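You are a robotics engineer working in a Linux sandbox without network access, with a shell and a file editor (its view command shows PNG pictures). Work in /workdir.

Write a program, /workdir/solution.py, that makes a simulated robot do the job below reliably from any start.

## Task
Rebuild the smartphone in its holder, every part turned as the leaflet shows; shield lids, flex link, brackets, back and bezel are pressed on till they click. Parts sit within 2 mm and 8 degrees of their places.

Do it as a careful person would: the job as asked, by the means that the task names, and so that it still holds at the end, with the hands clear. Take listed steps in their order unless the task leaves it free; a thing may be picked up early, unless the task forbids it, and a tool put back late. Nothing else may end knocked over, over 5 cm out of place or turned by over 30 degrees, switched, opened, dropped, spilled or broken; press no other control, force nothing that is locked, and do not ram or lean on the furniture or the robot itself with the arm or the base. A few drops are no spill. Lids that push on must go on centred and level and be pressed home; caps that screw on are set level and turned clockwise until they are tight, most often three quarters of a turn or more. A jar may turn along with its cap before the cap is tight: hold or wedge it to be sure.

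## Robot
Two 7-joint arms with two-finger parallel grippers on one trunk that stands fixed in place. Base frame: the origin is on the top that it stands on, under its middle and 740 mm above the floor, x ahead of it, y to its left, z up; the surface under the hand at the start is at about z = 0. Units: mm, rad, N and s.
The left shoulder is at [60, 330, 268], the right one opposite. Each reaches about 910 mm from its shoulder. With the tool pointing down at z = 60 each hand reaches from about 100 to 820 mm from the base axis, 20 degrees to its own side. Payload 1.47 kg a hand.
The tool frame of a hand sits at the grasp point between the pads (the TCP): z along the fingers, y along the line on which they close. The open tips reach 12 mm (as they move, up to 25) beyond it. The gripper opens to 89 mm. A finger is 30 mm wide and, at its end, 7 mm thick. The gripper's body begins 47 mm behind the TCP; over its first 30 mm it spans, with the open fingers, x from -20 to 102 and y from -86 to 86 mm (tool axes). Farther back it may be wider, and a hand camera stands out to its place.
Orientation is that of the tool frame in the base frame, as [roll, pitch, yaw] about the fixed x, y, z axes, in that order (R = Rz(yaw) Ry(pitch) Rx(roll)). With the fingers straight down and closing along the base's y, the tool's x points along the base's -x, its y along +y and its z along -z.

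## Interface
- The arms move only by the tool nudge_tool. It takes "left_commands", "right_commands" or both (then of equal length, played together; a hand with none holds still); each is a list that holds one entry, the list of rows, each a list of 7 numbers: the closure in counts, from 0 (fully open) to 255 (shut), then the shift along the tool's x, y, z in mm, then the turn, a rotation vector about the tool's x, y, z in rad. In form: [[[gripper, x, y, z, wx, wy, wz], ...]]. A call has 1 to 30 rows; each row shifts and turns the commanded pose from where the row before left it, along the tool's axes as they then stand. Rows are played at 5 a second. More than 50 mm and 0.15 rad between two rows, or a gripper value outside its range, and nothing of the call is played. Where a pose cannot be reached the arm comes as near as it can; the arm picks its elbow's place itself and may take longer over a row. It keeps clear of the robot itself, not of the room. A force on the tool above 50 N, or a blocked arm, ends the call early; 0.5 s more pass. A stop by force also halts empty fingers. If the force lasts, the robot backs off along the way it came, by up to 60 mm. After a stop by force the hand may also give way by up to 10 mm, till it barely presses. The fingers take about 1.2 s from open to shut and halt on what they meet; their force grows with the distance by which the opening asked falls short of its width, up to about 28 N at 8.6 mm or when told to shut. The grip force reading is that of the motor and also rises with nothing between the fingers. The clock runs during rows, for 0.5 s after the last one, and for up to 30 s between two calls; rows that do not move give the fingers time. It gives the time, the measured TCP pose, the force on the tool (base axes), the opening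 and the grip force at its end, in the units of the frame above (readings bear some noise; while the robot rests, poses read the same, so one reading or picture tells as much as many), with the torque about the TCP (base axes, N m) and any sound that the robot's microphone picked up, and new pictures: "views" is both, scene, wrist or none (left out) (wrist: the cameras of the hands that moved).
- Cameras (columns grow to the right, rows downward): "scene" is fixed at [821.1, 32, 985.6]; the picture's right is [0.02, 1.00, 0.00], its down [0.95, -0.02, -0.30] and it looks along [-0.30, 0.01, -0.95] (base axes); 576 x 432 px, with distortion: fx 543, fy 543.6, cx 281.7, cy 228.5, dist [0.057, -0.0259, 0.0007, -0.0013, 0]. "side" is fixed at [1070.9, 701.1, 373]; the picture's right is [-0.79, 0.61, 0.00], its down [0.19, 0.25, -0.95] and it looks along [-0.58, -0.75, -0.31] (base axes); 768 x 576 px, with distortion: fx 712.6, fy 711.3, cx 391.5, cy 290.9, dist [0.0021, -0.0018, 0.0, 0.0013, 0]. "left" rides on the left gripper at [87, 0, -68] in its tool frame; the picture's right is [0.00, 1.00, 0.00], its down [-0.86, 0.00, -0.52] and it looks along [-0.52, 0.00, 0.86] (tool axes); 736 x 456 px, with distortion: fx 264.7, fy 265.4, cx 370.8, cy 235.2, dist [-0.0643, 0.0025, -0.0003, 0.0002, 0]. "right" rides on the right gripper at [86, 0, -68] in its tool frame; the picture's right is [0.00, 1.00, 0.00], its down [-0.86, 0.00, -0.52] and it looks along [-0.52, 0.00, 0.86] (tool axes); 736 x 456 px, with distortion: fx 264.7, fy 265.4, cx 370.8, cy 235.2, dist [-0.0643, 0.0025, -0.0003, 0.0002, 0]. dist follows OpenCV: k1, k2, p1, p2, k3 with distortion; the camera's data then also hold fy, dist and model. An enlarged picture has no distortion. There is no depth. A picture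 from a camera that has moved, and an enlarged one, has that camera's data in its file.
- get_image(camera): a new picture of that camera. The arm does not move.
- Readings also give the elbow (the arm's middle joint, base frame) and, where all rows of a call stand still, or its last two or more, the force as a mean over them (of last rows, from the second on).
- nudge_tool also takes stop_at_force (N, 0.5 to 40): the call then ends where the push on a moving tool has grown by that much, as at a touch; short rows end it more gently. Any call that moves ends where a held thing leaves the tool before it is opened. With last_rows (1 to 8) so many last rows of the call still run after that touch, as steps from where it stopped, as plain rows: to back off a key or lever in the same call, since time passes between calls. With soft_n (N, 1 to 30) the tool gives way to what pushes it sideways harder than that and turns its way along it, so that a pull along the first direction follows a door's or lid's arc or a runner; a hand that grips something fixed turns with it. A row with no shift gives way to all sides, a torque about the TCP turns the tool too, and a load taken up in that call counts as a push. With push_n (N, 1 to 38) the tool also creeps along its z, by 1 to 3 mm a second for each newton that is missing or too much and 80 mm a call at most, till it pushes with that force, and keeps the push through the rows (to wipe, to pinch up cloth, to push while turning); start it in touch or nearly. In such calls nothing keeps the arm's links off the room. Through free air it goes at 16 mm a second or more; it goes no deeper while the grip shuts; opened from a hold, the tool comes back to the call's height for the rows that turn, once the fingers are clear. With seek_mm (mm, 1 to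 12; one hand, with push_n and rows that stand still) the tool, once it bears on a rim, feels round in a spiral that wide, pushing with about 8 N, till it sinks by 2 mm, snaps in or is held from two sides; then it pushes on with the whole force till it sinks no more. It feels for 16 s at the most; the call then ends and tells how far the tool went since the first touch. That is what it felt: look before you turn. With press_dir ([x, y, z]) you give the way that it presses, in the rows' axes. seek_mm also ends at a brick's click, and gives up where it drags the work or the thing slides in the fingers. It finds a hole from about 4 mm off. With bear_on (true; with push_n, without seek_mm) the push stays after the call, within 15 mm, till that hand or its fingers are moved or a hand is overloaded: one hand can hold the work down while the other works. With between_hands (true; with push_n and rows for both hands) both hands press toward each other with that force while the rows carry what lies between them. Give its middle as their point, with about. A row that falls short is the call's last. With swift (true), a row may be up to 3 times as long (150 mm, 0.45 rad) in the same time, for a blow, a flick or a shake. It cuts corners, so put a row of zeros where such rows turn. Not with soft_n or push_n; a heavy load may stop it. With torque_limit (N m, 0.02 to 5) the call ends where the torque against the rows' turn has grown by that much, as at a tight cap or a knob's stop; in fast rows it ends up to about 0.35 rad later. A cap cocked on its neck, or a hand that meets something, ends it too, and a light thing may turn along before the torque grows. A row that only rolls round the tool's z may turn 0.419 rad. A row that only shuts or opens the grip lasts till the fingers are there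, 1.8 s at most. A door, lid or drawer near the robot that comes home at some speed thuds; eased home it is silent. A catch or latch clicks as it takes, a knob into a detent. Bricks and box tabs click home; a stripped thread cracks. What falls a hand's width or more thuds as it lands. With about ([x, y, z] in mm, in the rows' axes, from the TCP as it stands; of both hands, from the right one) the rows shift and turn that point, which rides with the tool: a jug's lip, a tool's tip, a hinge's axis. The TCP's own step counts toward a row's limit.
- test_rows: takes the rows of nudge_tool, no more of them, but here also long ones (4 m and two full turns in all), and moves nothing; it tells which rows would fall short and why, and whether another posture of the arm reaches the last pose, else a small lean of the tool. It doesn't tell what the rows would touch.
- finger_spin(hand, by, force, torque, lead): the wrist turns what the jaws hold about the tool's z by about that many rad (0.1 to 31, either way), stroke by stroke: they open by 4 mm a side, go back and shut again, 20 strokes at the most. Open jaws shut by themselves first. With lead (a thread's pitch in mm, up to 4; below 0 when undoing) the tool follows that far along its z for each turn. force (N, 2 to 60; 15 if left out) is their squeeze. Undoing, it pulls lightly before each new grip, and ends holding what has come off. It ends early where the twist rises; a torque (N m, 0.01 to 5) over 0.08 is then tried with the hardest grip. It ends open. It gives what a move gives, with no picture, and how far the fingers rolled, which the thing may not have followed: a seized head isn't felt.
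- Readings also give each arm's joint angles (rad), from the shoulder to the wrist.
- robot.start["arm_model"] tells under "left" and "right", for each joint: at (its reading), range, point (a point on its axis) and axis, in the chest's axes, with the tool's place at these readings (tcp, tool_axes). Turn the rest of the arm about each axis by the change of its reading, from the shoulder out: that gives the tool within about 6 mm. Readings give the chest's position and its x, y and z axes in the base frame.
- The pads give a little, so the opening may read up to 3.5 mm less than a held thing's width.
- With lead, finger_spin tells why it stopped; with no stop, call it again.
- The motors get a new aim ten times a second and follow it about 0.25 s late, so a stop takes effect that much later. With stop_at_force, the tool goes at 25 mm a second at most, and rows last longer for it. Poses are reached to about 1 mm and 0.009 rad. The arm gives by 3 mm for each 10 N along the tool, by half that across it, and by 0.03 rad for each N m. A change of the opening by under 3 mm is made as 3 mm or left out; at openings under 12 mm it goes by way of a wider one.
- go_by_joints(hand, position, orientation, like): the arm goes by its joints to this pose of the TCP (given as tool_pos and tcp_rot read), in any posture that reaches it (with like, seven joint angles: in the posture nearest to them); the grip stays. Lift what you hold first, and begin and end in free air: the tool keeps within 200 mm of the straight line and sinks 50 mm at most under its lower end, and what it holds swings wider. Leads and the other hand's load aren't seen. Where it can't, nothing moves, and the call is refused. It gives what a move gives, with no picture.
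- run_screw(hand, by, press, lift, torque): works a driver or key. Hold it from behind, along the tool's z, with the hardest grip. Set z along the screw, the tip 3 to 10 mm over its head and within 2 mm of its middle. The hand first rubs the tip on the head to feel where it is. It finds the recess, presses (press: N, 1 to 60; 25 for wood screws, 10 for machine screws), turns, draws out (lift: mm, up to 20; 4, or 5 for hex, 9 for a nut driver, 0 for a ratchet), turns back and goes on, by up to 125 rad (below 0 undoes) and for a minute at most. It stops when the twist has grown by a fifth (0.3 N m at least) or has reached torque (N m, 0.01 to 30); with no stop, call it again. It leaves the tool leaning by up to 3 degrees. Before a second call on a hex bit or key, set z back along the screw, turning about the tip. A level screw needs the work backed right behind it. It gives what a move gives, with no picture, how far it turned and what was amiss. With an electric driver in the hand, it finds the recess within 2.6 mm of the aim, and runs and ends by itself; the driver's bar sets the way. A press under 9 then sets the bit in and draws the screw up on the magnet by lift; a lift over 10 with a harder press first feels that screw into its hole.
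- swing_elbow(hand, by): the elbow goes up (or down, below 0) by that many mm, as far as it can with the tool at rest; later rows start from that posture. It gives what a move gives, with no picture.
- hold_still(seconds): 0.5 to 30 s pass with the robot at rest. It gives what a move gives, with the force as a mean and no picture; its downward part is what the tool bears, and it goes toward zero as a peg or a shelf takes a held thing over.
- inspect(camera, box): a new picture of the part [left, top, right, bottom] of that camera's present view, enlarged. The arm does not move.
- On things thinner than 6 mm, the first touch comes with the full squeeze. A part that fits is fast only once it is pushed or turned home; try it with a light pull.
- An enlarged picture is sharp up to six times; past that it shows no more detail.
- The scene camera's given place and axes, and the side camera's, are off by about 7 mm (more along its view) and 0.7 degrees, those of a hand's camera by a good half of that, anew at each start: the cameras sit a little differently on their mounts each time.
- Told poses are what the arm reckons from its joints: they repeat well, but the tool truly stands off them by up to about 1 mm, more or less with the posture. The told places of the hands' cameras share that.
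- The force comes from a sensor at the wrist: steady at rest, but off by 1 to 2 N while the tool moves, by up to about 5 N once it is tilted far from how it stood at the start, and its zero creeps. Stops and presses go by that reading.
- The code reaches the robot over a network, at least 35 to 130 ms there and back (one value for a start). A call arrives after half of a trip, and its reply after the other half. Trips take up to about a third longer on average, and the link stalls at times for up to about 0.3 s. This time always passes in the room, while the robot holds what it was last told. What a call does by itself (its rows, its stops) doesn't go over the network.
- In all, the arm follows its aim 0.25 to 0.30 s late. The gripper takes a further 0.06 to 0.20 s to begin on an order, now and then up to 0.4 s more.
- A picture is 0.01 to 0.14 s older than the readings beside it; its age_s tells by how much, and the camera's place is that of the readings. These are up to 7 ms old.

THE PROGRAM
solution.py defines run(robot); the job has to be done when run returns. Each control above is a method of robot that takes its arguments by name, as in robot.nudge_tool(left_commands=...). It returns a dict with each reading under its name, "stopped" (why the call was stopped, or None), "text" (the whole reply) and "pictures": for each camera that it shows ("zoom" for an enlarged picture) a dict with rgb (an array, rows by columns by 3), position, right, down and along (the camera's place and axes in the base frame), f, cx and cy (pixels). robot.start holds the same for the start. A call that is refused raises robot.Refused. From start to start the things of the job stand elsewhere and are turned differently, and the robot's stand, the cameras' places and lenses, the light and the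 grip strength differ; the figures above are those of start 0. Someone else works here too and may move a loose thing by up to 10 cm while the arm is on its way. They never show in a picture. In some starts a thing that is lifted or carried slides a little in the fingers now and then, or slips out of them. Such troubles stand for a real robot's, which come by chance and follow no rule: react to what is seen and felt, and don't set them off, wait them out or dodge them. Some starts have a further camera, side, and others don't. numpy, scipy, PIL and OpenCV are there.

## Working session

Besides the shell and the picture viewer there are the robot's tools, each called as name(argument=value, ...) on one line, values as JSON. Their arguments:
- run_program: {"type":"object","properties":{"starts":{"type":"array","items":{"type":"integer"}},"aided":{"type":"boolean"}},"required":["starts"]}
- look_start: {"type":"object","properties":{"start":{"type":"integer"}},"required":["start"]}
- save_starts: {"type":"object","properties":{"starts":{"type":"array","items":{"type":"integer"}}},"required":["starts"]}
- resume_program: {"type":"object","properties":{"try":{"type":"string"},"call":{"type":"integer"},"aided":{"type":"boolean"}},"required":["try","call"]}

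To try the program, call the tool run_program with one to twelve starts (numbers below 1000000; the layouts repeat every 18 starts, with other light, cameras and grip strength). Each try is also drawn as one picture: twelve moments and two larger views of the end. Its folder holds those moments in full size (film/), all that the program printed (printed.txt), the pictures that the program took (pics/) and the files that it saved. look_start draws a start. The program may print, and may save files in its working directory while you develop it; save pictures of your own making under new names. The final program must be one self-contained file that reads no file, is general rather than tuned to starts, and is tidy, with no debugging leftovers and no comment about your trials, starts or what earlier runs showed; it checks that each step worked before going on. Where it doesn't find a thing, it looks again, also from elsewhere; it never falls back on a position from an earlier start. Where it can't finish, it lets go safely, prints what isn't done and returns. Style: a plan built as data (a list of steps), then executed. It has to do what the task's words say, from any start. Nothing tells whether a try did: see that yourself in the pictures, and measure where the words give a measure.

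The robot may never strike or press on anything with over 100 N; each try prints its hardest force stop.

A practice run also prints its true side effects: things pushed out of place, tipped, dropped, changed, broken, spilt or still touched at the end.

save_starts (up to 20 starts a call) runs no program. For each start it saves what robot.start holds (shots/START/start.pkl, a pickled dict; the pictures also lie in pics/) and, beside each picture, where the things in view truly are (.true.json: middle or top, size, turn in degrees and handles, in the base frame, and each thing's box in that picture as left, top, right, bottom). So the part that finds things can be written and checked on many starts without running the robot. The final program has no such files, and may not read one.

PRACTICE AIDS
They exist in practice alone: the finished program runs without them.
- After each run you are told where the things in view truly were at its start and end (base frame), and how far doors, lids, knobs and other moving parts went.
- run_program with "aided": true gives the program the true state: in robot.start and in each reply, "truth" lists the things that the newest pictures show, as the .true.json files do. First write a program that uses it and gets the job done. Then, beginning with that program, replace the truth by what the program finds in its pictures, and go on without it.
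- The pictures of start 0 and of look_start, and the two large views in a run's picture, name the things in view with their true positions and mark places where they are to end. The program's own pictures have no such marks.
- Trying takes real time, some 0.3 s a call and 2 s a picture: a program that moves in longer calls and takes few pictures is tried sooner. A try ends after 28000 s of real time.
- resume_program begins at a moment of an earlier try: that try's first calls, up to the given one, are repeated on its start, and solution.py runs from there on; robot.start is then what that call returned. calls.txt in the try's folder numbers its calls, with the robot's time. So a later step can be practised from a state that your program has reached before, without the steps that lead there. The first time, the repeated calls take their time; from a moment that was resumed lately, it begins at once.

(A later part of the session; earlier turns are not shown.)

View /workdir/tmp/scenes0.png

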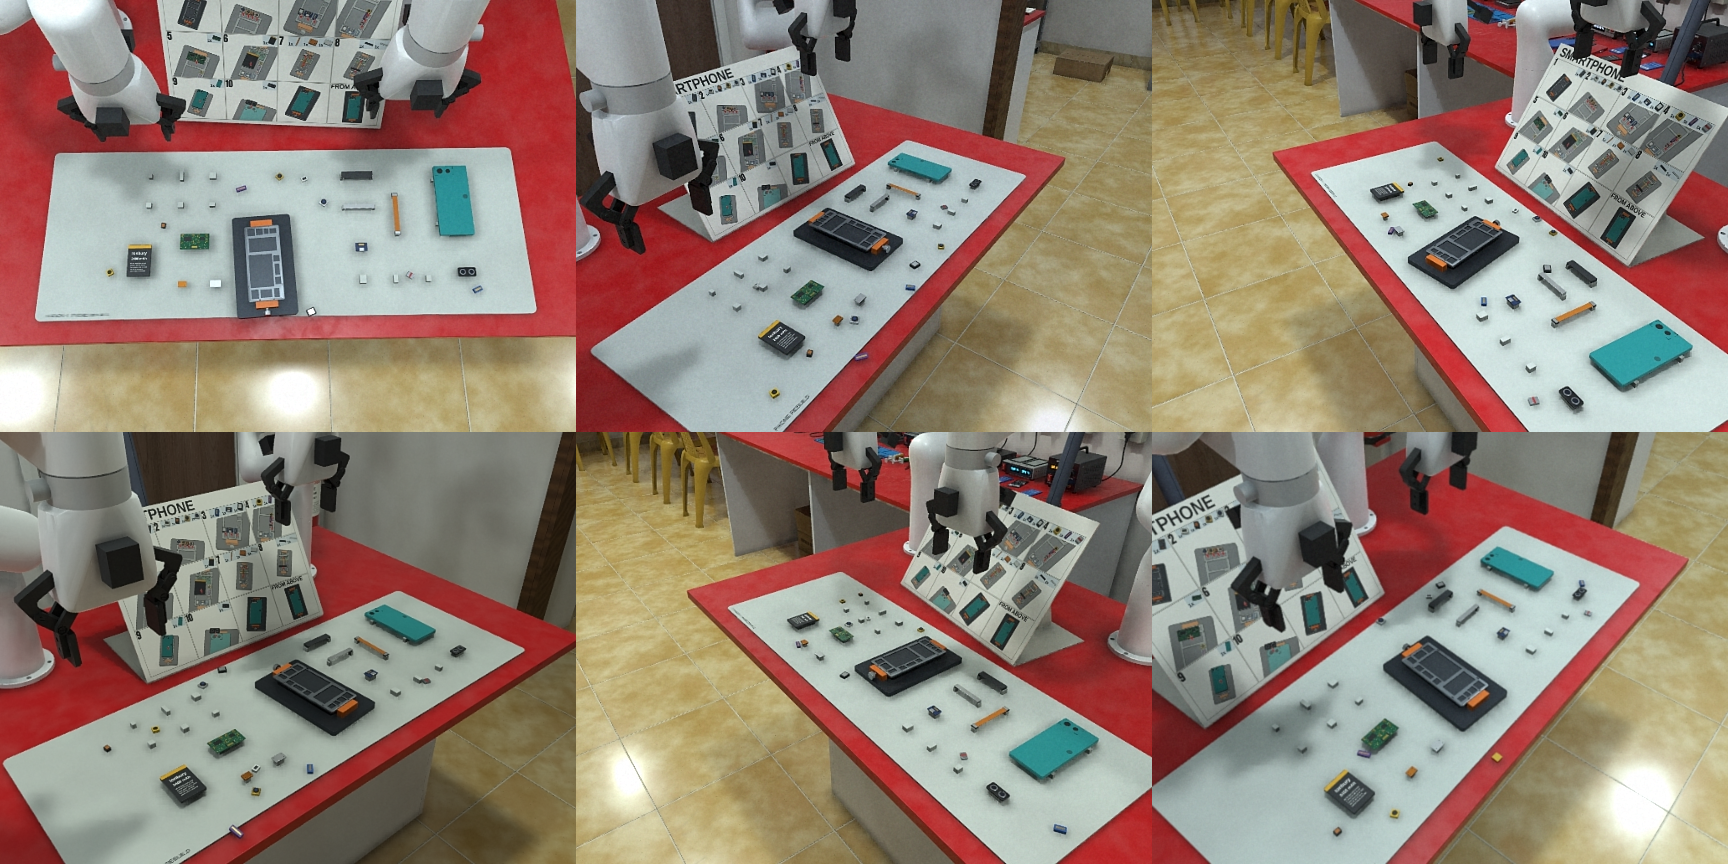

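View /workdir/tmp/scenes1.png

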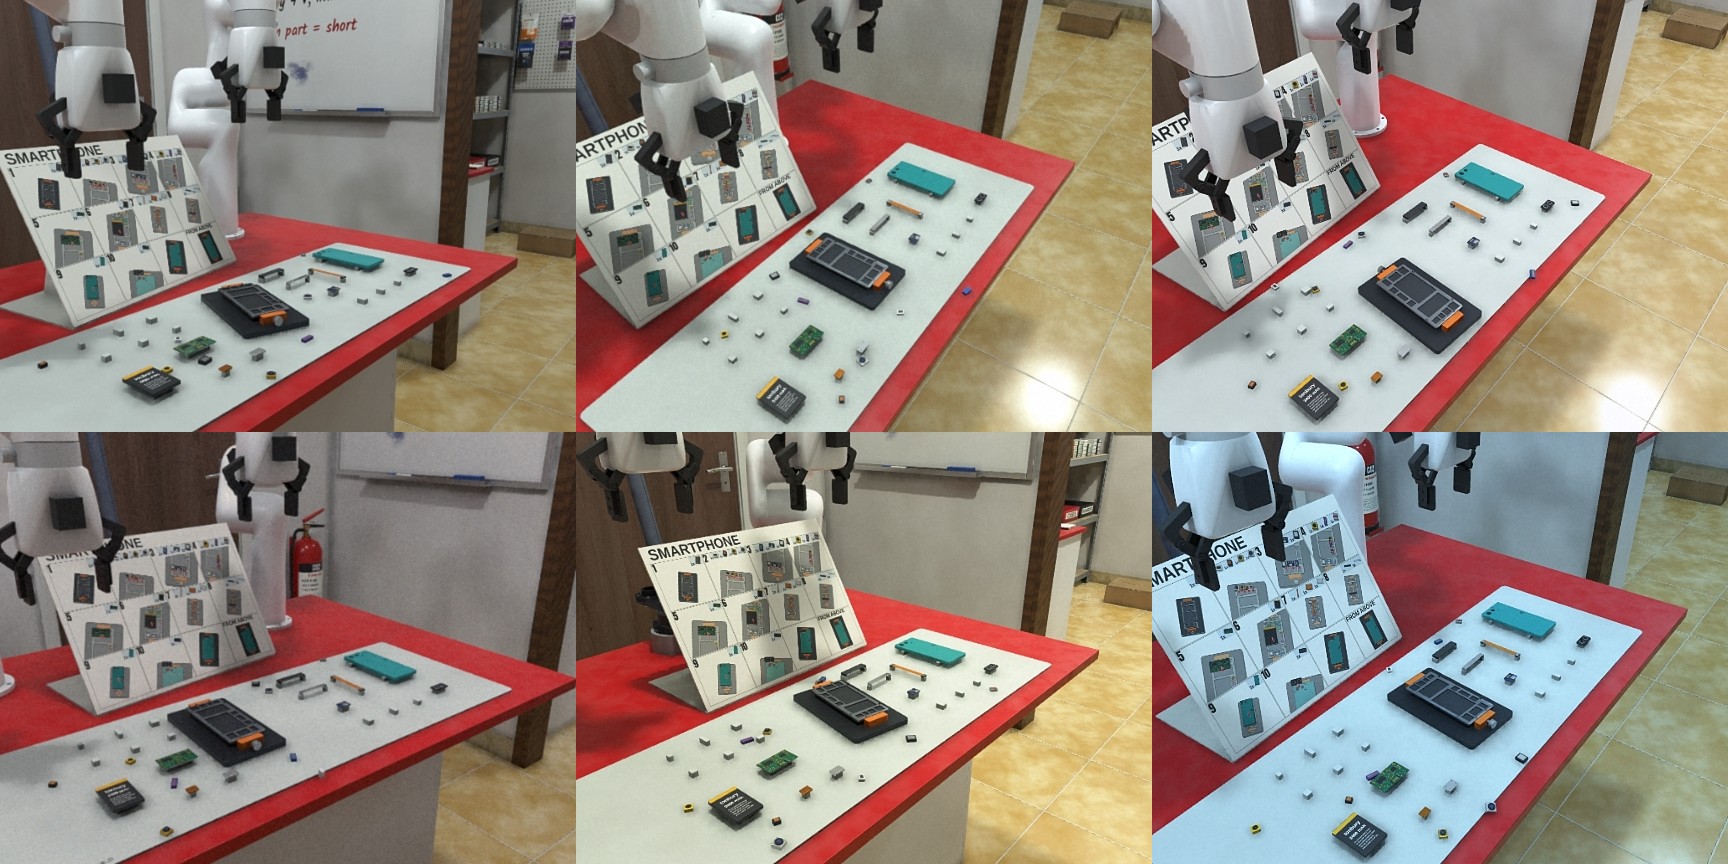

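View /workdir/tmp/scenes2.png

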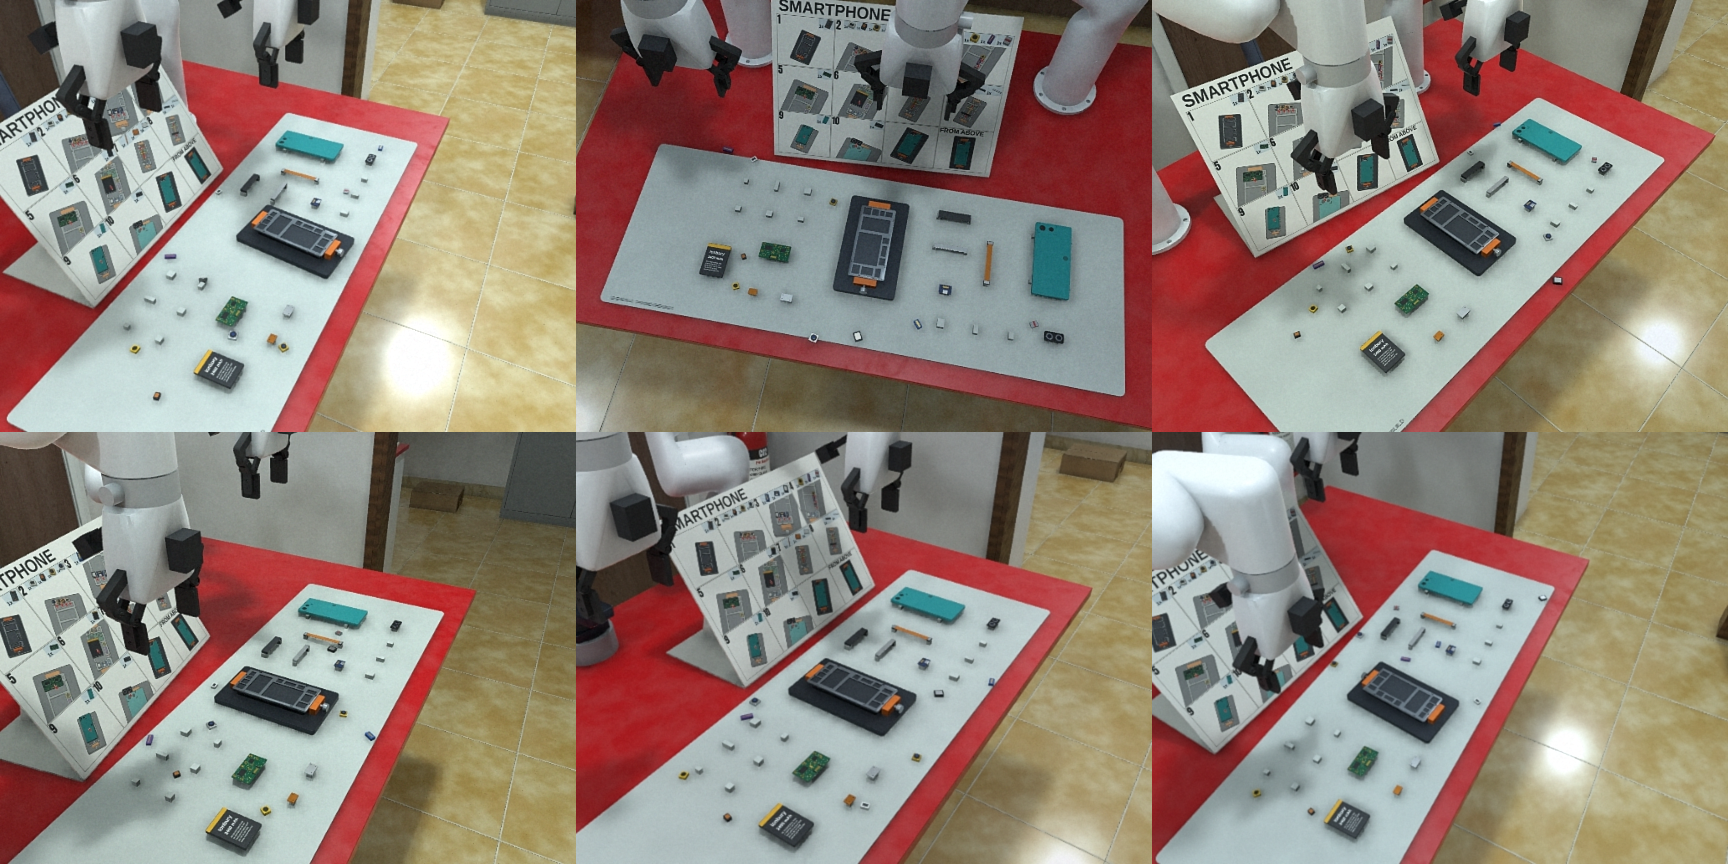

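```bash
cd /workdir; python3 -c "
import json,glob
for s in range(8,18):
    names={}
    for f in sorted(glob.glob(f'shots/{s}/pics/*.true.json')):
        for t in json.load(open(f))['things']:
            names[t['name']]=t
    print('START',s,len(names), '; '.join(f\"{n.split()[0]} {[int(x) for x in t['centre']]} {int(t['yaw'])} t{t['tilt']}\" for n,t in list(names.items())[:11]))
import pickle
for s in range(18):
    d=pickle.load(open(f'shots/{s}/start.pkl','rb'))
    print(s,d['left_tool_pos'],d['right_tool_pos'],d['left_tcp_rot'],d['right_tcp_rot'],d['chest position'],list(d['pictures']),d['pictures']['scene']['position'],d['pictures']['left']['f'],d['pictures']['left']['rgb'].shape, d['pictures']['left']['dist'])
"
cat > solution.py <<'E'
def run(robot):
    # look only
    for box in ([440,110,610,240],[580,120,760,260],[440,200,610,330],[570,230,740,370]):
        r=robot.inspect(camera='side',box=box)
        print(r['text'])
        p=r['pictures']['zoom']; print({k:(v if k!='rgb' else v.shape) for k,v in p.items()})
    for box in ([150,0,280,130],[270,0,400,130],[215,205,315,325]):
        r=robot.inspect(camera='scene',box=box)
        p=r['pictures']['zoom']; print({k:(v if k!='rgb' else v.shape) for k,v in p.items()})
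    r=robot.inspect(camera='left',box=[300,130,420,250])
    p=r['pictures']['zoom']; print({k:(v if k!='rgb' else v.shape) for k,v in p.items()})
    r=robot.inspect(camera='left',box=[0,0,736,456])
    p=r['pictures']['zoom']; print({k:(v if k!='rgb' else v.shape) for k,v in p.items()})
    print(r.get('truth'))
E
```

```text
START 8 16 clamped [561, -38, 18] -94 t0; main [363, 25, 7] 139 t0; wide [403, -128, 7] -18 t0; front [477, -310, 7] 20 t0; earpiece [346, -167, 7] 1 t0; ringer [631, 381, 7] 128 t0; headphone [672, 146, 6] -132 t29; vibration [362, 289, 7] -124 t0; antenna [363, -11, 7] 6 t0; fingerprint [579, -228, 7] -107 t0; green [530, -170, 15] 90 t0
START 9 16 clamped [488, -64, 18] 89 t0; main [406, 84, 7] -129 t0; wide [658, -252, 7] -163 t0; front [473, -326, 7] 134 t0; earpiece [676, -23, 6] -126 t90; ringer [365, 83, 7] 144 t0; headphone [618, -27, 7] -122 t0; vibration [348, 266, 7] -39 t0; antenna [571, -196, 7] -123 t0; fingerprint [481, -219, 7] 110 t0; green [530, -170, 15] 90 t0
START 10 16 clamped [494, 21, 18] -102 t0; main [653, -275, 7] -164 t0; wide [443, -116, 7] -147 t0; front [621, -251, 7] 160 t0; earpiece [640, -112, 7] 136 t0; ringer [630, 18, 7] 137 t0; headphone [371, 82, 7] -159 t0; vibration [640, 260, 7] -41 t0; antenna [440, -154, 7] 167 t0; fingerprint [515, -307, 7] 149 t0; green [530, -170, 15] 90 t0
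START 11 16 clamped [500, 116, 18] 85 t0; main [673, -23, 6] -48 t21; wide [647, -99, 7] 135 t0; front [508, -132, 7] 117 t0; earpiece [350, 137, 7] 143 t0; ringer [659, 85, 7] 86 t0; headphone [365, 267, 7] 167 t0; vibration [353, 354, 7] -60 t0; antenna [503, -77, 7] -18 t0; fingerprint [443, -241, 7] -111 t0; green [530, -70, 15] 90 t0
START 12 16 clamped [500, 79, 18] 84 t0; main [501, -155, 7] -77 t0; wide [580, -142, 7] -31 t0; front [456, -289, 7] -168 t0; earpiece [301, 146, 7] 79 t0; ringer [401, -78, 11] 27 t42; headphone [549, 440, 7] 6 t0; vibration [534, 258, 7] -170 t0; antenna [317, -51, 7] -62 t0; fingerprint [381, -238, 7] -91 t0; green [480, -120, 15] 90 t0
START 13 16 clamped [485, 0, 18] 90 t0; main [669, -69, 7] 79 t0; wide [407, -88, 7] -14 t0; front [546, -225, 7] 119 t0; earpiece [344, -259, 7] -45 t0; ringer [653, 4, 7] 118 t0; headphone [613, 102, 7] 128 t0; vibration [576, 298, 7] 25 t0; antenna [329, -316, 3] 173 t0; fingerprint [603, -224, 7] -64 t0; green [530, -170, 15] 90 t0
START 14 16 clamped [485, 50, 18] 90 t0; main [615, 153, 7] -120 t0; wide [366, -117, 7] -113 t0; front [439, -290, 7] 159 t0; earpiece [355, 235, 7] 171 t0; ringer [683, 85, 3] -54 t0; headphone [336, 350, 5] -53 t20; vibration [562, 394, 7] -152 t0; antenna [353, -178, 7] -13 t0; fingerprint [419, -242, 7] -170 t0; green [530, -120, 15] 90 t0
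START 15 16 clamped [485, 100, 18] 90 t0; main [421, -7, 7] -31 t0; wide [602, 117, 7] 107 t0; front [437, -121, 7] -32 t0; earpiece [366, 85, 7] -83 t0; ringer [508, 292, 7] -98 t0; headphone [660, 85, 7] -122 t0; vibration [496, 356, 7] 75 t0; antenna [354, -80, 7] 27 t0; fingerprint [584, -120, 7] -121 t0; green [530, -70, 15] 90 t0
START 16 16 clamped [485, 150, 18] 90 t0; main [359, 50, 7] 89 t0; wide [644, 86, 7] 101 t0; front [488, -149, 7] 76 t0; earpiece [630, -32, 7] -165 t0; ringer [603, 236, 7] 125 t0; headphone [664, 314, 7] 16 t0; vibration [439, 369, 9] 108 t46; antenna [373, 15, 7] 142 t0; fingerprint [383, -128, 7] 106 t0; green [530, -20, 15] 90 t0
START 17 16 clamped [522, 80, 18] -96 t0; main [350, 195, 7] 180 t0; wide [350, 100, 7] -178 t0; front [504, -183, 7] -104 t0; earpiece [648, 146, 7] -19 t0; ringer [657, 494, 7] 139 t0; headphone [512, 248, 7] 12 t0; vibration [375, 308, 7] -70 t0; antenna [472, 179, 7] 104 t0; fingerprint [405, -197, 7] -36 t0; green [530, -70, 15] 90 t0
0 [404.0, 226.8, 276.1] [428.0, -175.9, 260.3] [-3.142, 0.0, -3.142] [-3.141, 0.0, 3.141] [-0.0, 0.0, 267.9] ['scene', 'right', 'left', 'side'] [821.1  32.  985.6] 264.7 (456, 736, 3) [-0.0643  0.0025 -0.0003  0.0002  0.    ]
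1 [384.2, 76.9, 313.8] [499.8, -366.5, 254.4] [-3.141, 0.0, 3.141] [-3.14, 0.0, 3.14] [0.0, 0.1, 268.1] ['scene', 'right', 'left', 'side'] [ 984.4 -638.1  600.6] 264.7 (456, 736, 3) [-0.0643  0.0025 -0.0003  0.0002  0.    ]
2 [354.2, 167.2, 351.5] [427.8, -177.3, 259.3] [-3.142, 0.0, -3.141] [-3.141, 0.0, 3.14] [-0.2, 0.0, 267.8] ['scene', 'right', 'left', 'side'] [1002.9  755.7  613.6] 264.7 (456, 736, 3) [-0.0643  0.0025 -0.0003  0.0002  0.    ]
3 [382.4, 86.4, 304.7] [549.7, -330.9, 305.6] [-3.141, 0.0, -3.142] [3.14, 0.0, 3.14] [-0.0, -0.2, 268.0] ['scene', 'right', 'left', 'side'] [1077.7 -526.5  623. ] 264.7 (456, 736, 3) [-0.0643  0.0025 -0.0003  0.0002  0.    ]
4 [434.3, 160.0, 247.1] [440.1, -142.2, 288.3] [3.141, 0.0, -3.141] [3.14, 0.0, 3.142] [0.1, -0.0, 268.2] ['scene', 'right', 'left', 'side'] [1076.   757.2  621.9] 264.7 (456, 736, 3) [-0.0643  0.0025 -0.0003  0.0002  0.    ]
5 [410.6, 214.1, 254.3] [450.9, -103.7, 257.3] [-3.142, 0.002, -3.141] [-3.142, -0.002, -3.142] [0.1, 0.2, 268.0] ['scene', 'right', 'left', 'side'] [ 912.5 -437.3  713.3] 264.7 (456, 736, 3) [-0.0643  0.0025 -0.0003  0.0002  0.    ]
6 [363.7, 144.2, 312.5] [412.0, -211.7, 258.9] [3.141, 0.0, 3.141] [-3.14, 0.002, 3.14] [-0.0, 0.0, 268.2] ['scene', 'right', 'left', 'side'] [1086.4 -659.8  348.3] 264.7 (456, 736, 3) [-0.0643  0.0025 -0.0003  0.0002  0.    ]
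7 [390.0, 249.2, 342.7] [382.8, -82.4, 284.8] [-3.141, 0.002, -3.142] [3.142, 0.0, -3.142] [0.1, -0.1, 268.0] ['scene', 'right', 'left', 'side'] [ 914.5 -468.7  708.7] 264.7 (456, 736, 3) [-0.0643  0.0025 -0.0003  0.0002  0.    ]
8 [380.4, 93.3, 347.5] [418.5, -197.7, 262.5] [3.14, 0.0, 3.141] [3.141, 0.002, 3.142] [0.0, 0.1, 268.1] ['scene', 'right', 'left', 'side'] [ 960.3 -503.9  694.7] 264.7 (456, 736, 3) [-0.0643  0.0025 -0.0003  0.0002  0.    ]
9 [375.8, 111.1, 323.5] [439.3, -262.3, 262.0] [3.142, 0.0, -3.14] [3.14, 0.0, 3.138] [0.1, -0.0, 268.1] ['scene', 'right', 'left', 'side'] [1211.7 -501.1  454.6] 264.7 (456, 736, 3) [-0.0643  0.0025 -0.0003  0.0002  0.    ]
10 [383.9, 75.2, 343.9] [338.2, -198.6, 355.3] [3.141, 0.0, 3.139] [3.14, 0.004, 3.138] [-0.0, -0.0, 268.0] ['scene', 'right', 'left', 'side'] [1073.3 -610.5  461. ] 264.7 (456, 736, 3) [-0.0643  0.0025 -0.0003  0.0002  0.    ]
11 [376.1, 269.9, 304.6] [369.1, -130.8, 328.7] [3.139, 0.0, 3.14] [3.141, 0.0, 3.141] [-0.0, -0.0, 268.0] ['scene', 'right', 'left', 'side'] [ 939.7 -514.3  637. ] 264.7 (456, 736, 3) [-0.0643  0.0025 -0.0003  0.0002  0.    ]
12 [428.1, 175.8, 287.3] [366.0, -138.6, 339.9] [-3.14, 0.0, -3.14] [3.142, 0.0, 3.141] [-0.0, -0.0, 268.1] ['scene', 'right', 'left', 'side'] [ 783.4 -579.7  673.6] 264.7 (456, 736, 3) [-0.0643  0.0025 -0.0003  0.0002  0.    ]
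13 [390.3, 35.6, 319.6] [418.2, -281.6, 331.8] [3.141, 0.0, -3.14] [3.142, 0.0, 3.14] [-0.0, 0.1, 267.9] ['scene', 'right', 'left', 'side'] [ 914.3   41.9 1003.1] 264.7 (456, 736, 3) [-0.0643  0.0025 -0.0003  0.0002  0.    ]
14 [420.1, 193.9, 247.5] [443.4, -131.6, 270.3] [-3.141, 0.0, -3.142] [3.14, 0.0, 3.142] [0.1, -0.1, 268.0] ['scene', 'right', 'left', 'side'] [ 908.7 -464.9  767.1] 264.7 (456, 736, 3) [-0.0643  0.0025 -0.0003  0.0002  0.    ]
15 [384.5, 257.1, 324.5] [448.4, -114.3, 260.5] [-3.141, 0.0, 3.141] [3.142, 0.002, -3.139] [-0.0, 0.2, 267.9] ['scene', 'right', 'left', 'side'] [ 820.1 -540.8  576.4] 264.7 (456, 736, 3) [-0.0643  0.0025 -0.0003  0.0002  0.    ]
16 [425.8, 307.8, 259.3] [369.4, -130.5, 304.2] [3.141, 0.0, -3.142] [-3.14, -0.002, -3.141] [-0.0, -0.0, 268.1] ['scene', 'right', 'left', 'side'] [ 919.1 -480.6  647.6] 264.7 (456, 736, 3) [-0.0643  0.0025 -0.0003  0.0002  0.    ]
17 [335.3, 201.9, 354.0] [452.7, -92.3, 251.0] [3.142, 0.0, -3.141] [3.138, 0.0, 3.138] [0.0, 0.2, 267.9] ['scene', 'right', 'left', 'side'] [ 854.7 -448.5  787.6] 264.7 (456, 736, 3) [-0.0643  0.0025 -0.0003  0.0002  0.    ]
```

run_program(starts=[0], aided=true)

```text
start 0: the program ran to its end; ended at 1 s after 9 calls; force stops 0; side effects: none; picture: runs/002_start0/film.png
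truly, at the start (base frame, mm): clamped phone frame middle [576.0, 9.0, 18.0], turned 94.0 degrees; main camera middle [452.0, 124.0, 7.0], turned -127.0 degrees; wide camera middle [397.0, 40.0, 7.0], turned 41.0 degrees; front camera middle [495.0, -181.0, 7.0], turned -97.0 degrees; earpiece middle [403.0, 88.0, 7.0], turned 114.0 degrees; ringer module middle [663.0, 93.0, 7.0], turned -157.0 degrees; headphone jack middle [626.0, 398.0, 7.0], turned -155.0 degrees; vibration unit middle [598.0, 278.0, 7.0], turned 146.0 degrees; antenna module middle [422.0, -35.0, 7.0], turned -162.0 degrees; fingerprint sensor middle [584.0, -274.0, 7.0], turned -153.0 degrees; green main board middle [530.0, -120.0, 15.0], turned 90.0 degrees; blue charging board middle [546.0, 190.0, 16.0], turned 90.0 degrees; smartphone battery middle [565.0, -220.0, 16.0], turned 90.0 degrees; large shield lid middle [610.0, -80.0, 15.0], turned 90.0 degrees; small shield lid middle [610.0, -140.0, 15.0], turned 90.0 degrees; main flex link middle [480.0, 260.0, 14.0], turned 90.0 degrees
truly, at the end (base frame, mm): clamped phone frame middle [576.0, 9.0, 18.0], turned 94.0 degrees; main camera middle [452.0, 124.0, 7.0], turned -127.0 degrees; wide camera middle [397.0, 40.0, 7.0], turned 41.0 degrees; front camera middle [495.0, -181.0, 7.0], turned -97.0 degrees; earpiece middle [403.0, 88.0, 7.0], turned 114.0 degrees; ringer module middle [663.0, 93.0, 7.0], turned -157.0 degrees; headphone jack middle [626.0, 398.0, 7.0], turned -155.0 degrees; vibration unit middle [598.0, 278.0, 7.0], turned 146.0 degrees; antenna module middle [422.0, -35.0, 7.0], turned -162.0 degrees; fingerprint sensor middle [584.0, -274.0, 7.0], turned -153.0 degrees; green main board middle [530.0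, -120.0, 15.0], turned 90.0 degrees; blue charging board middle [546.0, 190.0, 16.0], turned 90.0 degrees; smartphone battery middle [565.0, -220.0, 16.0], turned 90.0 degrees; large shield lid middle [610.0, -80.0, 15.0], turned 90.0 degrees; small shield lid middle [610.0, -140.0, 15.0], turned 90.0 degrees; main flex link middle [480.0, 260.0, 14.0], turned 90.0 degrees
, 3)}
{'position': array([317.2, 226.4, 344.1]), 'right': array([-0.e+00,  1.e+00,  7.e-04]), 'down': array([ 8.569e-01, -3.000e-04,  5.154e-01]), 'along': array([ 5.154e-01,  6.000e-04, -8.569e-01]), 'f': 197.3, 'cx': 374.1, 'cy': 235.4, 'age_s': 0.126, 'rgb': (454, 736, 3)}
[{'name': 'clamped phone frame', 'centre': [576.0, 9.0, 18.0], 'size': [110.0, 190.0, 28.0], 'yaw': 94.0, 'tilt': 0, 'foot_top_z': [4.0, 32.0]}, {'name': 'main camera', 'centre': [452.0, 124.0, 7.0], 'size': [14.0, 14.0, 7.0], 'yaw': -127.0, 'tilt': 0, 'foot_top_z': [4.0, 11.0]}, {'name': 'wide camera', 'centre': [397.0, 40.0, 7.0], 'size': [12.0, 12.0, 7.0], 'yaw': 41.0, 'tilt': 0, 'foot_top_z': [4.0, 11.0]}, {'name': 'front camera', 'centre': [495.0, -181.0, 7.0], 'size': [8.0, 10.0, 6.0], 'yaw': -97.0, 'tilt': 0, 'foot_top_z': [4.0, 10.0]}, {'name': 'earpiece', 'centre': [403.0, 88.0, 7.0], 'size': [12.0, 9.0, 5.0], 'yaw': 114.0, 'tilt': 0, 'foot_top_z': [4.0, 9.0]}, {'name': 'ringer module', 'centre': [663.0, 93.0, 7.0], 'size': [13.0, 16.0, 6.0], 'yaw': -157.0, 'tilt': 0, 'foot_top_z': [4.0, 10.0]}, {'name': 'headphone jack', 'centre': [626.0, 398.0, 7.0], 'size': [9.0, 16.0, 6.0], 'yaw': -155.0, 'tilt': 0, 'foot_top_z': [4.0, 10.0]}, {'name': 'vibration unit', 'centre': [598.0, 278.0, 7.0], 'size': [10.0, 13.0, 5.0], 'yaw': 146.0, 'tilt': 0, 'foot_top_z': [4.0, 9.0]}, {'name': 'antenna module', 'centre': [422.0, -35.0, 7.0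], 'size': [8.0, 20.0, 5.0], 'yaw': -162.0, 'tilt': 0, 'foot_top_z': [4.0, 9.0]}, {'name': 'fingerprint sensor', 'centre': [584.0, -274.0, 7.0], 'size': [11.0, 11.0, 5.0], 'yaw': -153.0, 'tilt': 0, 'foot_top_z': [4.0, 9.0]}, {'name': 'green main board', 'centre': [530.0, -120.0, 15.0], 'size': [54.0, 30.0, 4.0], 'yaw': 90.0, 'tilt': 0, 'foot_top_z': [13.0, 18.0]}, {'name': 'blue charging board', 'centre': [546.0, 190.0, 16.0], 'size': [22.0, 17.0, 6.0], 'yaw': 90.0, 'tilt': 0, 'foot_top_z': [13.0, 19.0]}, {'name': 'smartphone battery', 'centre': [565.0, -220.0, 16.0], 'size': [42.0, 60.0, 5.0], 'yaw': 90.0, 'tilt': 0, 'foot_top_z': [13.0, 18.0]}, {'name': 'large shield lid', 'centre': [610.0, -80.0, 15.0], 'size': [20.0, 13.0, 3.0], 'yaw': 90.0, 'tilt': 0, 'foot_top_z': [13.0, 16.0]}, {'name': 'small shield lid', 'centre': [610.0, -140.0, 15.0], 'size': [15.0, 11.0, 3.0], 'yaw': 90.0, 'tilt': 0, 'foot_top_z': [13.0, 16.0]}, {'name': 'main flex link', 'centre': [480.0, 260.0, 14.0], 'size': [11.0, 84.0, 3.0], 'yaw': 90.0, 'tilt': 0, 'foot_top_z': [13.0, 16.0]}]
```

```bash
cd /workdir; ls -R runs/002_start0 | head -60; cat runs/002_start0/printed.txt | cut -c1-400 | head -40; cat runs/002_start0/calls.txt
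```

```text
runs/002_start0:
calls.txt
film
film.png
pics
printed.txt
solution.py

runs/002_start0/film:
00_0s.png
01_0s.png
02_0s.png
03_0s.png
04_0s.png
05_0s.png
06_1s.png
07_1s.png
08_1s.png
09_1s.png
10_1s.png
11_1s.png

runs/002_start0/pics:
000_left.json
000_left.png
000_right.json
000_right.png
000_scene.json
000_scene.png
000_side.json
000_side.png
001_zoom.json
001_zoom.png
002_zoom.json
002_zoom.png
003_zoom.json
003_zoom.png
004_zoom.json
004_zoom.png
005_zoom.json
005_zoom.png
006_zoom.json
006_zoom.png
007_zoom.json
007_zoom.png
008_zoom.json
008_zoom.png
009_zoom.json
009_zoom.png
4.42 times; it has an f, cx and cy of its own
{'position': array([1070.9,  701.1,  373. ]), 'right': array([-0.7925,  0.6099,  0.    ]), 'down': array([ 0.1904,  0.2474, -0.95  ]), 'along': array([-0.5794, -0.7529, -0.3122]), 'f': 3150.5, 'cx': -205.5, 'cy': 801.0, 'age_s': 0.111, 'rgb': (576, 768, 3)}
4.11 times; it has an f, cx and cy of its own
{'position': array([1070.9,  701.1,  373. ]), 'right': array([-0.7925,  0.6099,  0.    ]), 'down': array([ 0.1904,  0.2474, -0.95  ]), 'along': array([-0.5794, -0.7529, -0.3122]), 'f': 2928.2, 'cx': -758.2, 'cy': 702.9, 'age_s': 0.108, 'rgb': (576, 768, 3)}
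4.42 times; it has an f, cx and cy of its own
{'position': array([1070.9,  701.1,  373. ]), 'right': array([-0.7925,  0.6099,  0.    ]), 'down': array([ 0.1904,  0.2474, -0.95  ]), 'along': array([-0.5794, -0.7529, -0.3122]), 'f': 3152.5, 'cx': -206.0, 'cy': 402.7, 'age_s': 0.106, 'rgb': (576, 768, 3)}
4.11 times; it has an f, cx and cy of its own
{'position': array([1070.9,  701.1,  373. ]), 'right': array([-0.7925,  0.6099,  0.    ]), 'down': array([ 0.1904,  0.2474, -0.95  ]), 'along': array([-0.5794, -0.7529, -0.3122]), 'f': 2928.2, 'cx': -696.7, 'cy': 250.5, 'age_s': 0.113, 'rgb': (576, 768, 3)}
{'position': array([821.1,  32. , 985.6]), 'right': array([0.021 , 0.9998, 0.    ]), 'down': array([ 0.9539, -0.02  , -0.2994]), 'along': array([-0.2993,  0.0063, -0.9541]), 'f': 1839.4, 'cx': 512.4, 'cy': 766.6, 'age_s': 0.128, 'rgb': (435, 576, 3)}
{'position': array([821.1,  32. , 985.6]), 'right': array([0.021 , 0.9998, 0.    ]), 'down': array([ 0.9539, -0.02  , -0.2994]), 'along': array([-0.2993,  0.0063, -0.9541]), 'f': 1841.8, 'cx': 107.7, 'cy': 767.7, 'age_s': 0.126, 'rgb': (435, 576, 3)}
{'position': array([821.1,  32. , 985.6]), 'right': array([0.021 , 0.9998, 0.    ]), 'down': array([ 0.9539, -0.02  , -0.2994]), 'along': array([-0.2993,  0.0063, -0.9541]), 'f': 1973.9, 'cx': 348.5, 'cy': 85.3, 'age_s': 0.123, 'rgb': (435, 576, 3)}
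{'position': array([317.2, 226.4, 344.1]), 'right': array([-0.e+00,  1.e+00,  7.e-04]), 'down': array([ 8.569e-01, -2.000e-04,  5.154e-01]), 'along': array([ 5.154e-01,  6.000e-04, -8.569e-01]), 'f': 991.8, 'cx': 409.2, 'cy': 398.9, 'age_s': 0.116, 'rgb': (454, 736, 3)}
{'position': array([317.2, 226.4, 344.1]), 'right': array([-0.e+00,  1.e+00,  7.e-04]), 'down': array([ 8.569e-01, -3.000e-04,  5.154e-01]), 'along': array([ 5.154e-01,  6.000e-04, -8.569e-01]), 'f': 197.3, 'cx': 374.1, 'cy': 235.4, 'age_s': 0.126, 'rgb': (454, 736, 3)}
[{'name': 'clamped phone frame', 'centre': [576.0, 9.0, 18.0], 'size': [110.0, 190.0, 28.0], 'yaw': 94.0, 'tilt': 0, 'foot_top_z': [4.0, 32.0]}, {'name': 'main camera', 'centre': [452.0, 124.0, 7.0], 'size': [14.0, 14.0, 7.0], 'yaw': -127.0, 'tilt': 0, 'foot_top_z': [4.0, 11.0]}, {'name': 'wide camera', 'centre': [397.0, 40.0, 7.0], 'size': [12.0, 12.0, 7.0], 'yaw': 41.0, 'tilt': 0, 'foot_top_z': 
1 0.1 s inspect
2 0.2 s inspect
3 0.4 s inspect
4 0.5 s inspect
5 0.6 s inspect
6 0.7 s inspect
7 0.9 s inspect
8 1.0 s inspect
9 1.1 s inspect
```

View /workdir/runs/002_start0/pics/002_zoom.png

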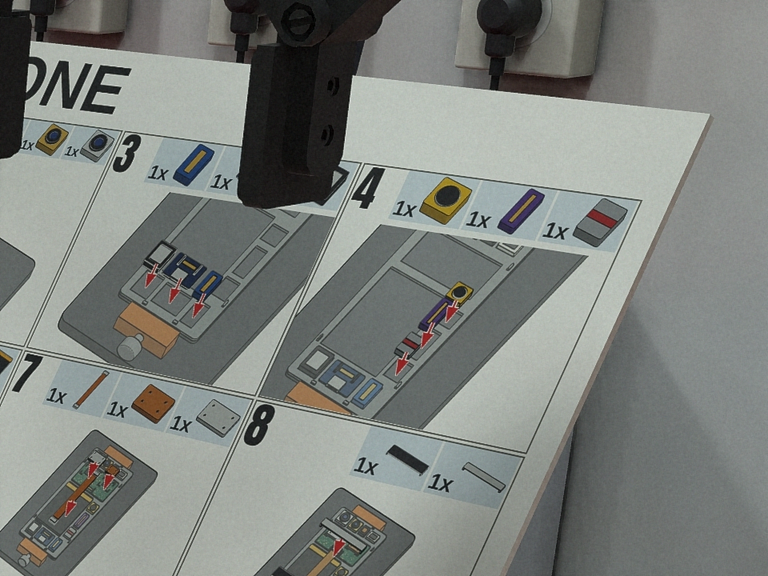

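View /workdir/runs/002_start0/pics/007_zoom.png

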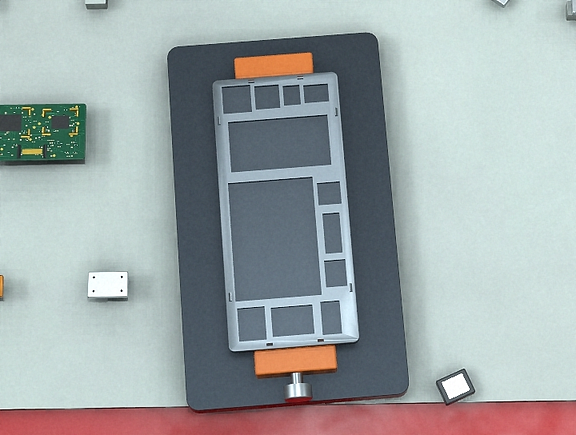

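View /workdir/runs/002_start0/film.png

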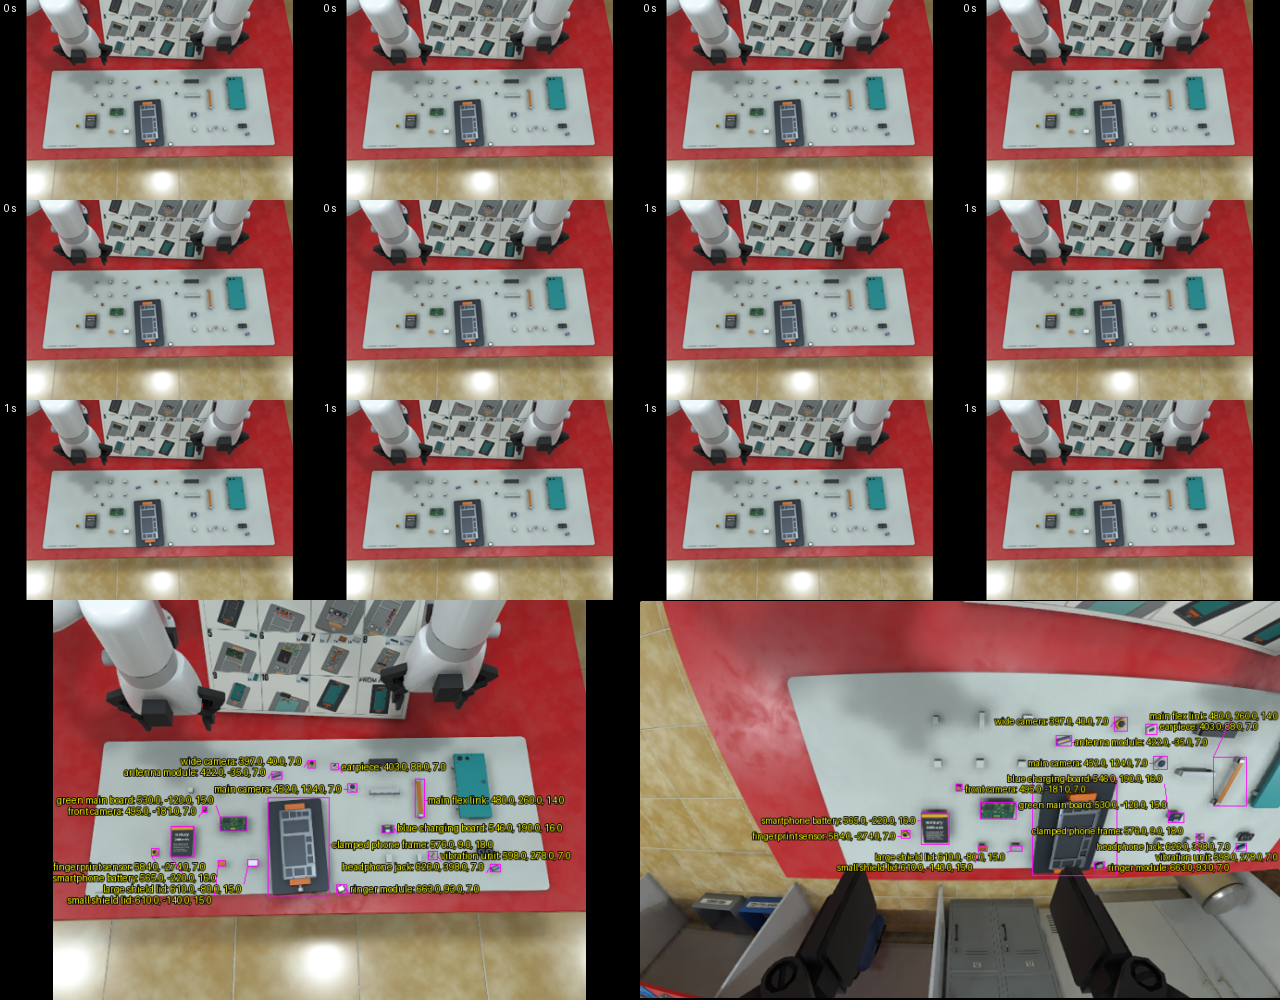

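```bash
cd /workdir; cat > lib0.py <<'E'
import numpy as np, cv2, pickle
from scipy.spatial.transform import Rotation as Rot
def R_down(yaw):
    # yaw 0: tool x along -x, y along +y
    return Rot.from_euler('z',yaw).as_matrix()@np.diag([-1.,1,-1])
class Bot:
    def __init__(s,robot):
        s.r=robot; s.last=robot.start; s.grip={'left':0,'right':0}; s.n=0
    def pose(s,h):
        return np.array(s.last[h+'_tool_pos'],float),Rot.from_euler('xyz',s.last[h+'_tcp_rot']).as_matrix()
    def rows(s,h,p1,R1,step=40,astep=0.14,start=None,via=None):
        p0,R0=start or s.pose(h)
        rv=Rot.from_matrix(R0.T@R1).as_rotvec()
        if via is not None and rv[2]*via<0 and np.linalg.norm(rv)>1e-3:
            a=np.linalg.norm(rv); rv=-rv/a*(2*np.pi-a)
        n=max(1,int(np.ceil(max(np.linalg.norm(p1-p0)/step,np.linalg.norm(rv)/astep))))
        out=[];R=R0
        for i in range(n):
            d=R.T@(p1-p0)/n
            out.append([s.grip[h],*d,*(rv/n)]); R=R@Rot.from_rotvec(rv/n).as_matrix()
        return out
    def play(s,h,rows,**k):
        for i in range(0,len(rows),30):
            s.last=s.r.nudge_tool(**{h+'_commands':[[[float(x) for x in r] for r in rows[i:i+30]]]},**k)
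            if s.last['stopped']: print('STOP',s.last['stopped']); break
        return s.last
    def move(s,h,p,R,via=None,**k):
        p=np.array(p,float)
        s.play(h,s.rows(h,p,R,via=via),**k)
        q,Q=s.pose(h); print(h,'to',p.round(1),'err',(q-p).round(2),Rot.from_matrix(Q@R.T).as_rotvec().round(4),'t',s.last['t'],'J',s.last[h+'_joint angles'])
    def zoom(s,cam,box):
        return s.r.inspect(camera=cam,box=[int(b) for b in box])['pictures']['zoom']
E
cat lib0.py > solution.py; cat >> solution.py <<'E'
def run(robot):
    b=Bot(robot)
    b.move('right',[450,-330,300],R_down(0))
    b.move('left',[480,200,300],R_down(0))
    b.move('left',[480,200,300],R_down(np.pi),via=1)
    print(b.last['text'])
    R=R_down(np.pi)@Rot.from_euler('y',-0.4).as_matrix()
    b.move('left',[470,40,260],R,views='both')
    for j in range(3):
        for i in range(4):
            b.zoom('left',[368-200+i*100-15,40+j*80,368-200+i*100+115,40+j*80+81])
E
```

```text
(no output)
```

run_program(starts=[0])

```text
start 0: the program ran to its end; ended at 11 s after 16 calls; force stops 0; side effects: none; picture: runs/003_start0/film.png
truly, at the start (base frame, mm): clamped phone frame middle [576.0, 9.0, 18.0], turned 94.0 degrees; main camera middle [452.0, 124.0, 7.0], turned -127.0 degrees; wide camera middle [397.0, 40.0, 7.0], turned 41.0 degrees; front camera middle [495.0, -181.0, 7.0], turned -97.0 degrees; earpiece middle [403.0, 88.0, 7.0], turned 114.0 degrees; ringer module middle [663.0, 93.0, 7.0], turned -157.0 degrees; headphone jack middle [626.0, 398.0, 7.0], turned -155.0 degrees; vibration unit middle [598.0, 278.0, 7.0], turned 146.0 degrees; antenna module middle [422.0, -35.0, 7.0], turned -162.0 degrees; fingerprint sensor middle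 [584.0, -274.0, 7.0], turned -153.0 degrees; green main board middle [530.0, -120.0, 15.0], turned 90.0 degrees; blue charging board middle [546.0, 190.0, 16.0], turned 90.0 degrees; smartphone battery middle [565.0, -220.0, 16.0], turned 90.0 degrees; large shield lid middle [610.0, -80.0, 15.0], turned 90.0 degrees; small shield lid middle [610.0, -140.0, 15.0], turned 90.0 degrees; main flex link middle [480.0, 260.0, 14.0], turned 90.0 degrees
truly, at the end (base frame, mm): clamped phone frame middle [576.0, 9.0, 18.0], turned 94.0 degrees; main camera middle [452.0, 124.0, 7.0], turned -127.0 degrees; wide camera middle [397.0, 40.0, 7.0], turned 41.0 degrees; front camera middle [495.0, -181.0, 7.0], turned -97.0 degrees; earpiece middle [403.0, 88.0, 7.0], turned 114.0 degrees; ringer module middle [663.0, 93.0, 7.0], turned -157.0 degrees; headphone jack middle [626.0, 398.0, 7.0], turned -155.0 degrees; vibration unit middle [598.0, 278.0, 7.0], turned 146.0 degrees; antenna module middle [422.0, -35.0, 7.0], turned -162.0 degrees; fingerprint sensor middle [584.0, -274.0, 7.0], turned -153.0 degrees; green main board middle [530.0, -120.0, 15.0], turned 90.0 degrees; blue charging board middle [546.0, 190.0, 16.0], turned 90.0 degrees; smartphone battery middle [565.0, -220.0, 16.0], turned 90.0 degrees; large shield lid middle [610.0, -80.0, 15.0], turned 90.0 degrees; small shield lid middle [610.0, -140.0, 15.0], turned 90.0 degrees; main flex link middle [480.0, 260.0, 14.0], turned 90.0 degrees
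right to [ 450. -330.  300.] err [-0.1  1.4 -0.4] [-0.0006  0.     -0.0006] t 2.5 J [1.246, -0.632, -0.956, 2.114, -0.508, 1.443, -2.679]
left to [480. 200. 300.] err [0.3 0.1 0.1] [ 0.0004 -0.     -0.0004] t 3.9 J [0.665, -0.141, -0.34, 1.979, -0.049, 1.299, -2.801]
left to [480. 200. 300.] err [-0.5  1.3  0.4] [-3.900e-03  5.000e-04  1.909e+00] t 7.6 J [2.719, -1.773, -0.559, 1.833, -1.534, 2.594, -3.058]
t: 7.6
left_tool_pos: [479.5, 201.3, 300.4]
left_tcp_rot: [3.14, 0.003, 1.909]
left_force: [0.1, 0.1, -0.1]
left_wrist_torque: [-0.02, 0.02, 0.0]
left_width: 88.8
left_grip_force: 0.1
left_joint angles: [2.719, -1.773, -0.559, 1.833, -1.534, 2.594, -3.058]
left_elbow: [341.0, 426.1, 253.2]
left hand out of reach, approached as far as the arm can: row 10 (row 10: joint 7 at its end (1 is at the shoulder); short by 0.0 mm and 0.122 rad)
right_tool_pos: [450.0, -328.6, 299.5]
right_tcp_rot: [-3.141, 0.0, 3.141]
right_force: [-0.1, -0.1, 0.1]
right_wrist_torque: [0.02, -0.01, -0.01]
right_width: 88.8
right_grip_force: 0.0
right_joint angles: [1.246, -0.63, -0.956, 2.114, -0.508, 1.443, -2.679]
right_elbow: [53.0, -484.1, 521.9]
left joints allow a turn about the tool's z of: [0.0, -6.109]
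chest position: [-0.0, 0.0, 267.9]
chest axes: [[1.0, 0.0, 0.0], [0.0, 1.0, 0.0], [0.0, 0.0, 1.0]]
left to [470.  40. 260.] err [  9.8 160.4  40.2] [ 0.3768 -0.2697  1.8788] t 9.2 J [2.721, -1.773, -0.559, 1.833, -1.534, 2.592, -3.056]
```

```bash
cd /workdir; cat lib0.py > solution.py; cat >> solution.py <<'E'
def run(robot):
    b=Bot(robot)
    b.move('right',[450,-330,300],R_down(0))
    b.move('left',[480,200,300],R_down(0))
    b.move('left',[480,200,300],R_down(np.pi),via=-1)
    R=R_down(np.pi)@Rot.from_euler('y',-0.4).as_matrix()
    b.move('left',[450,40,260],R,views='both')
    print(b.last['text'])
E
```

```text
(no output)
```

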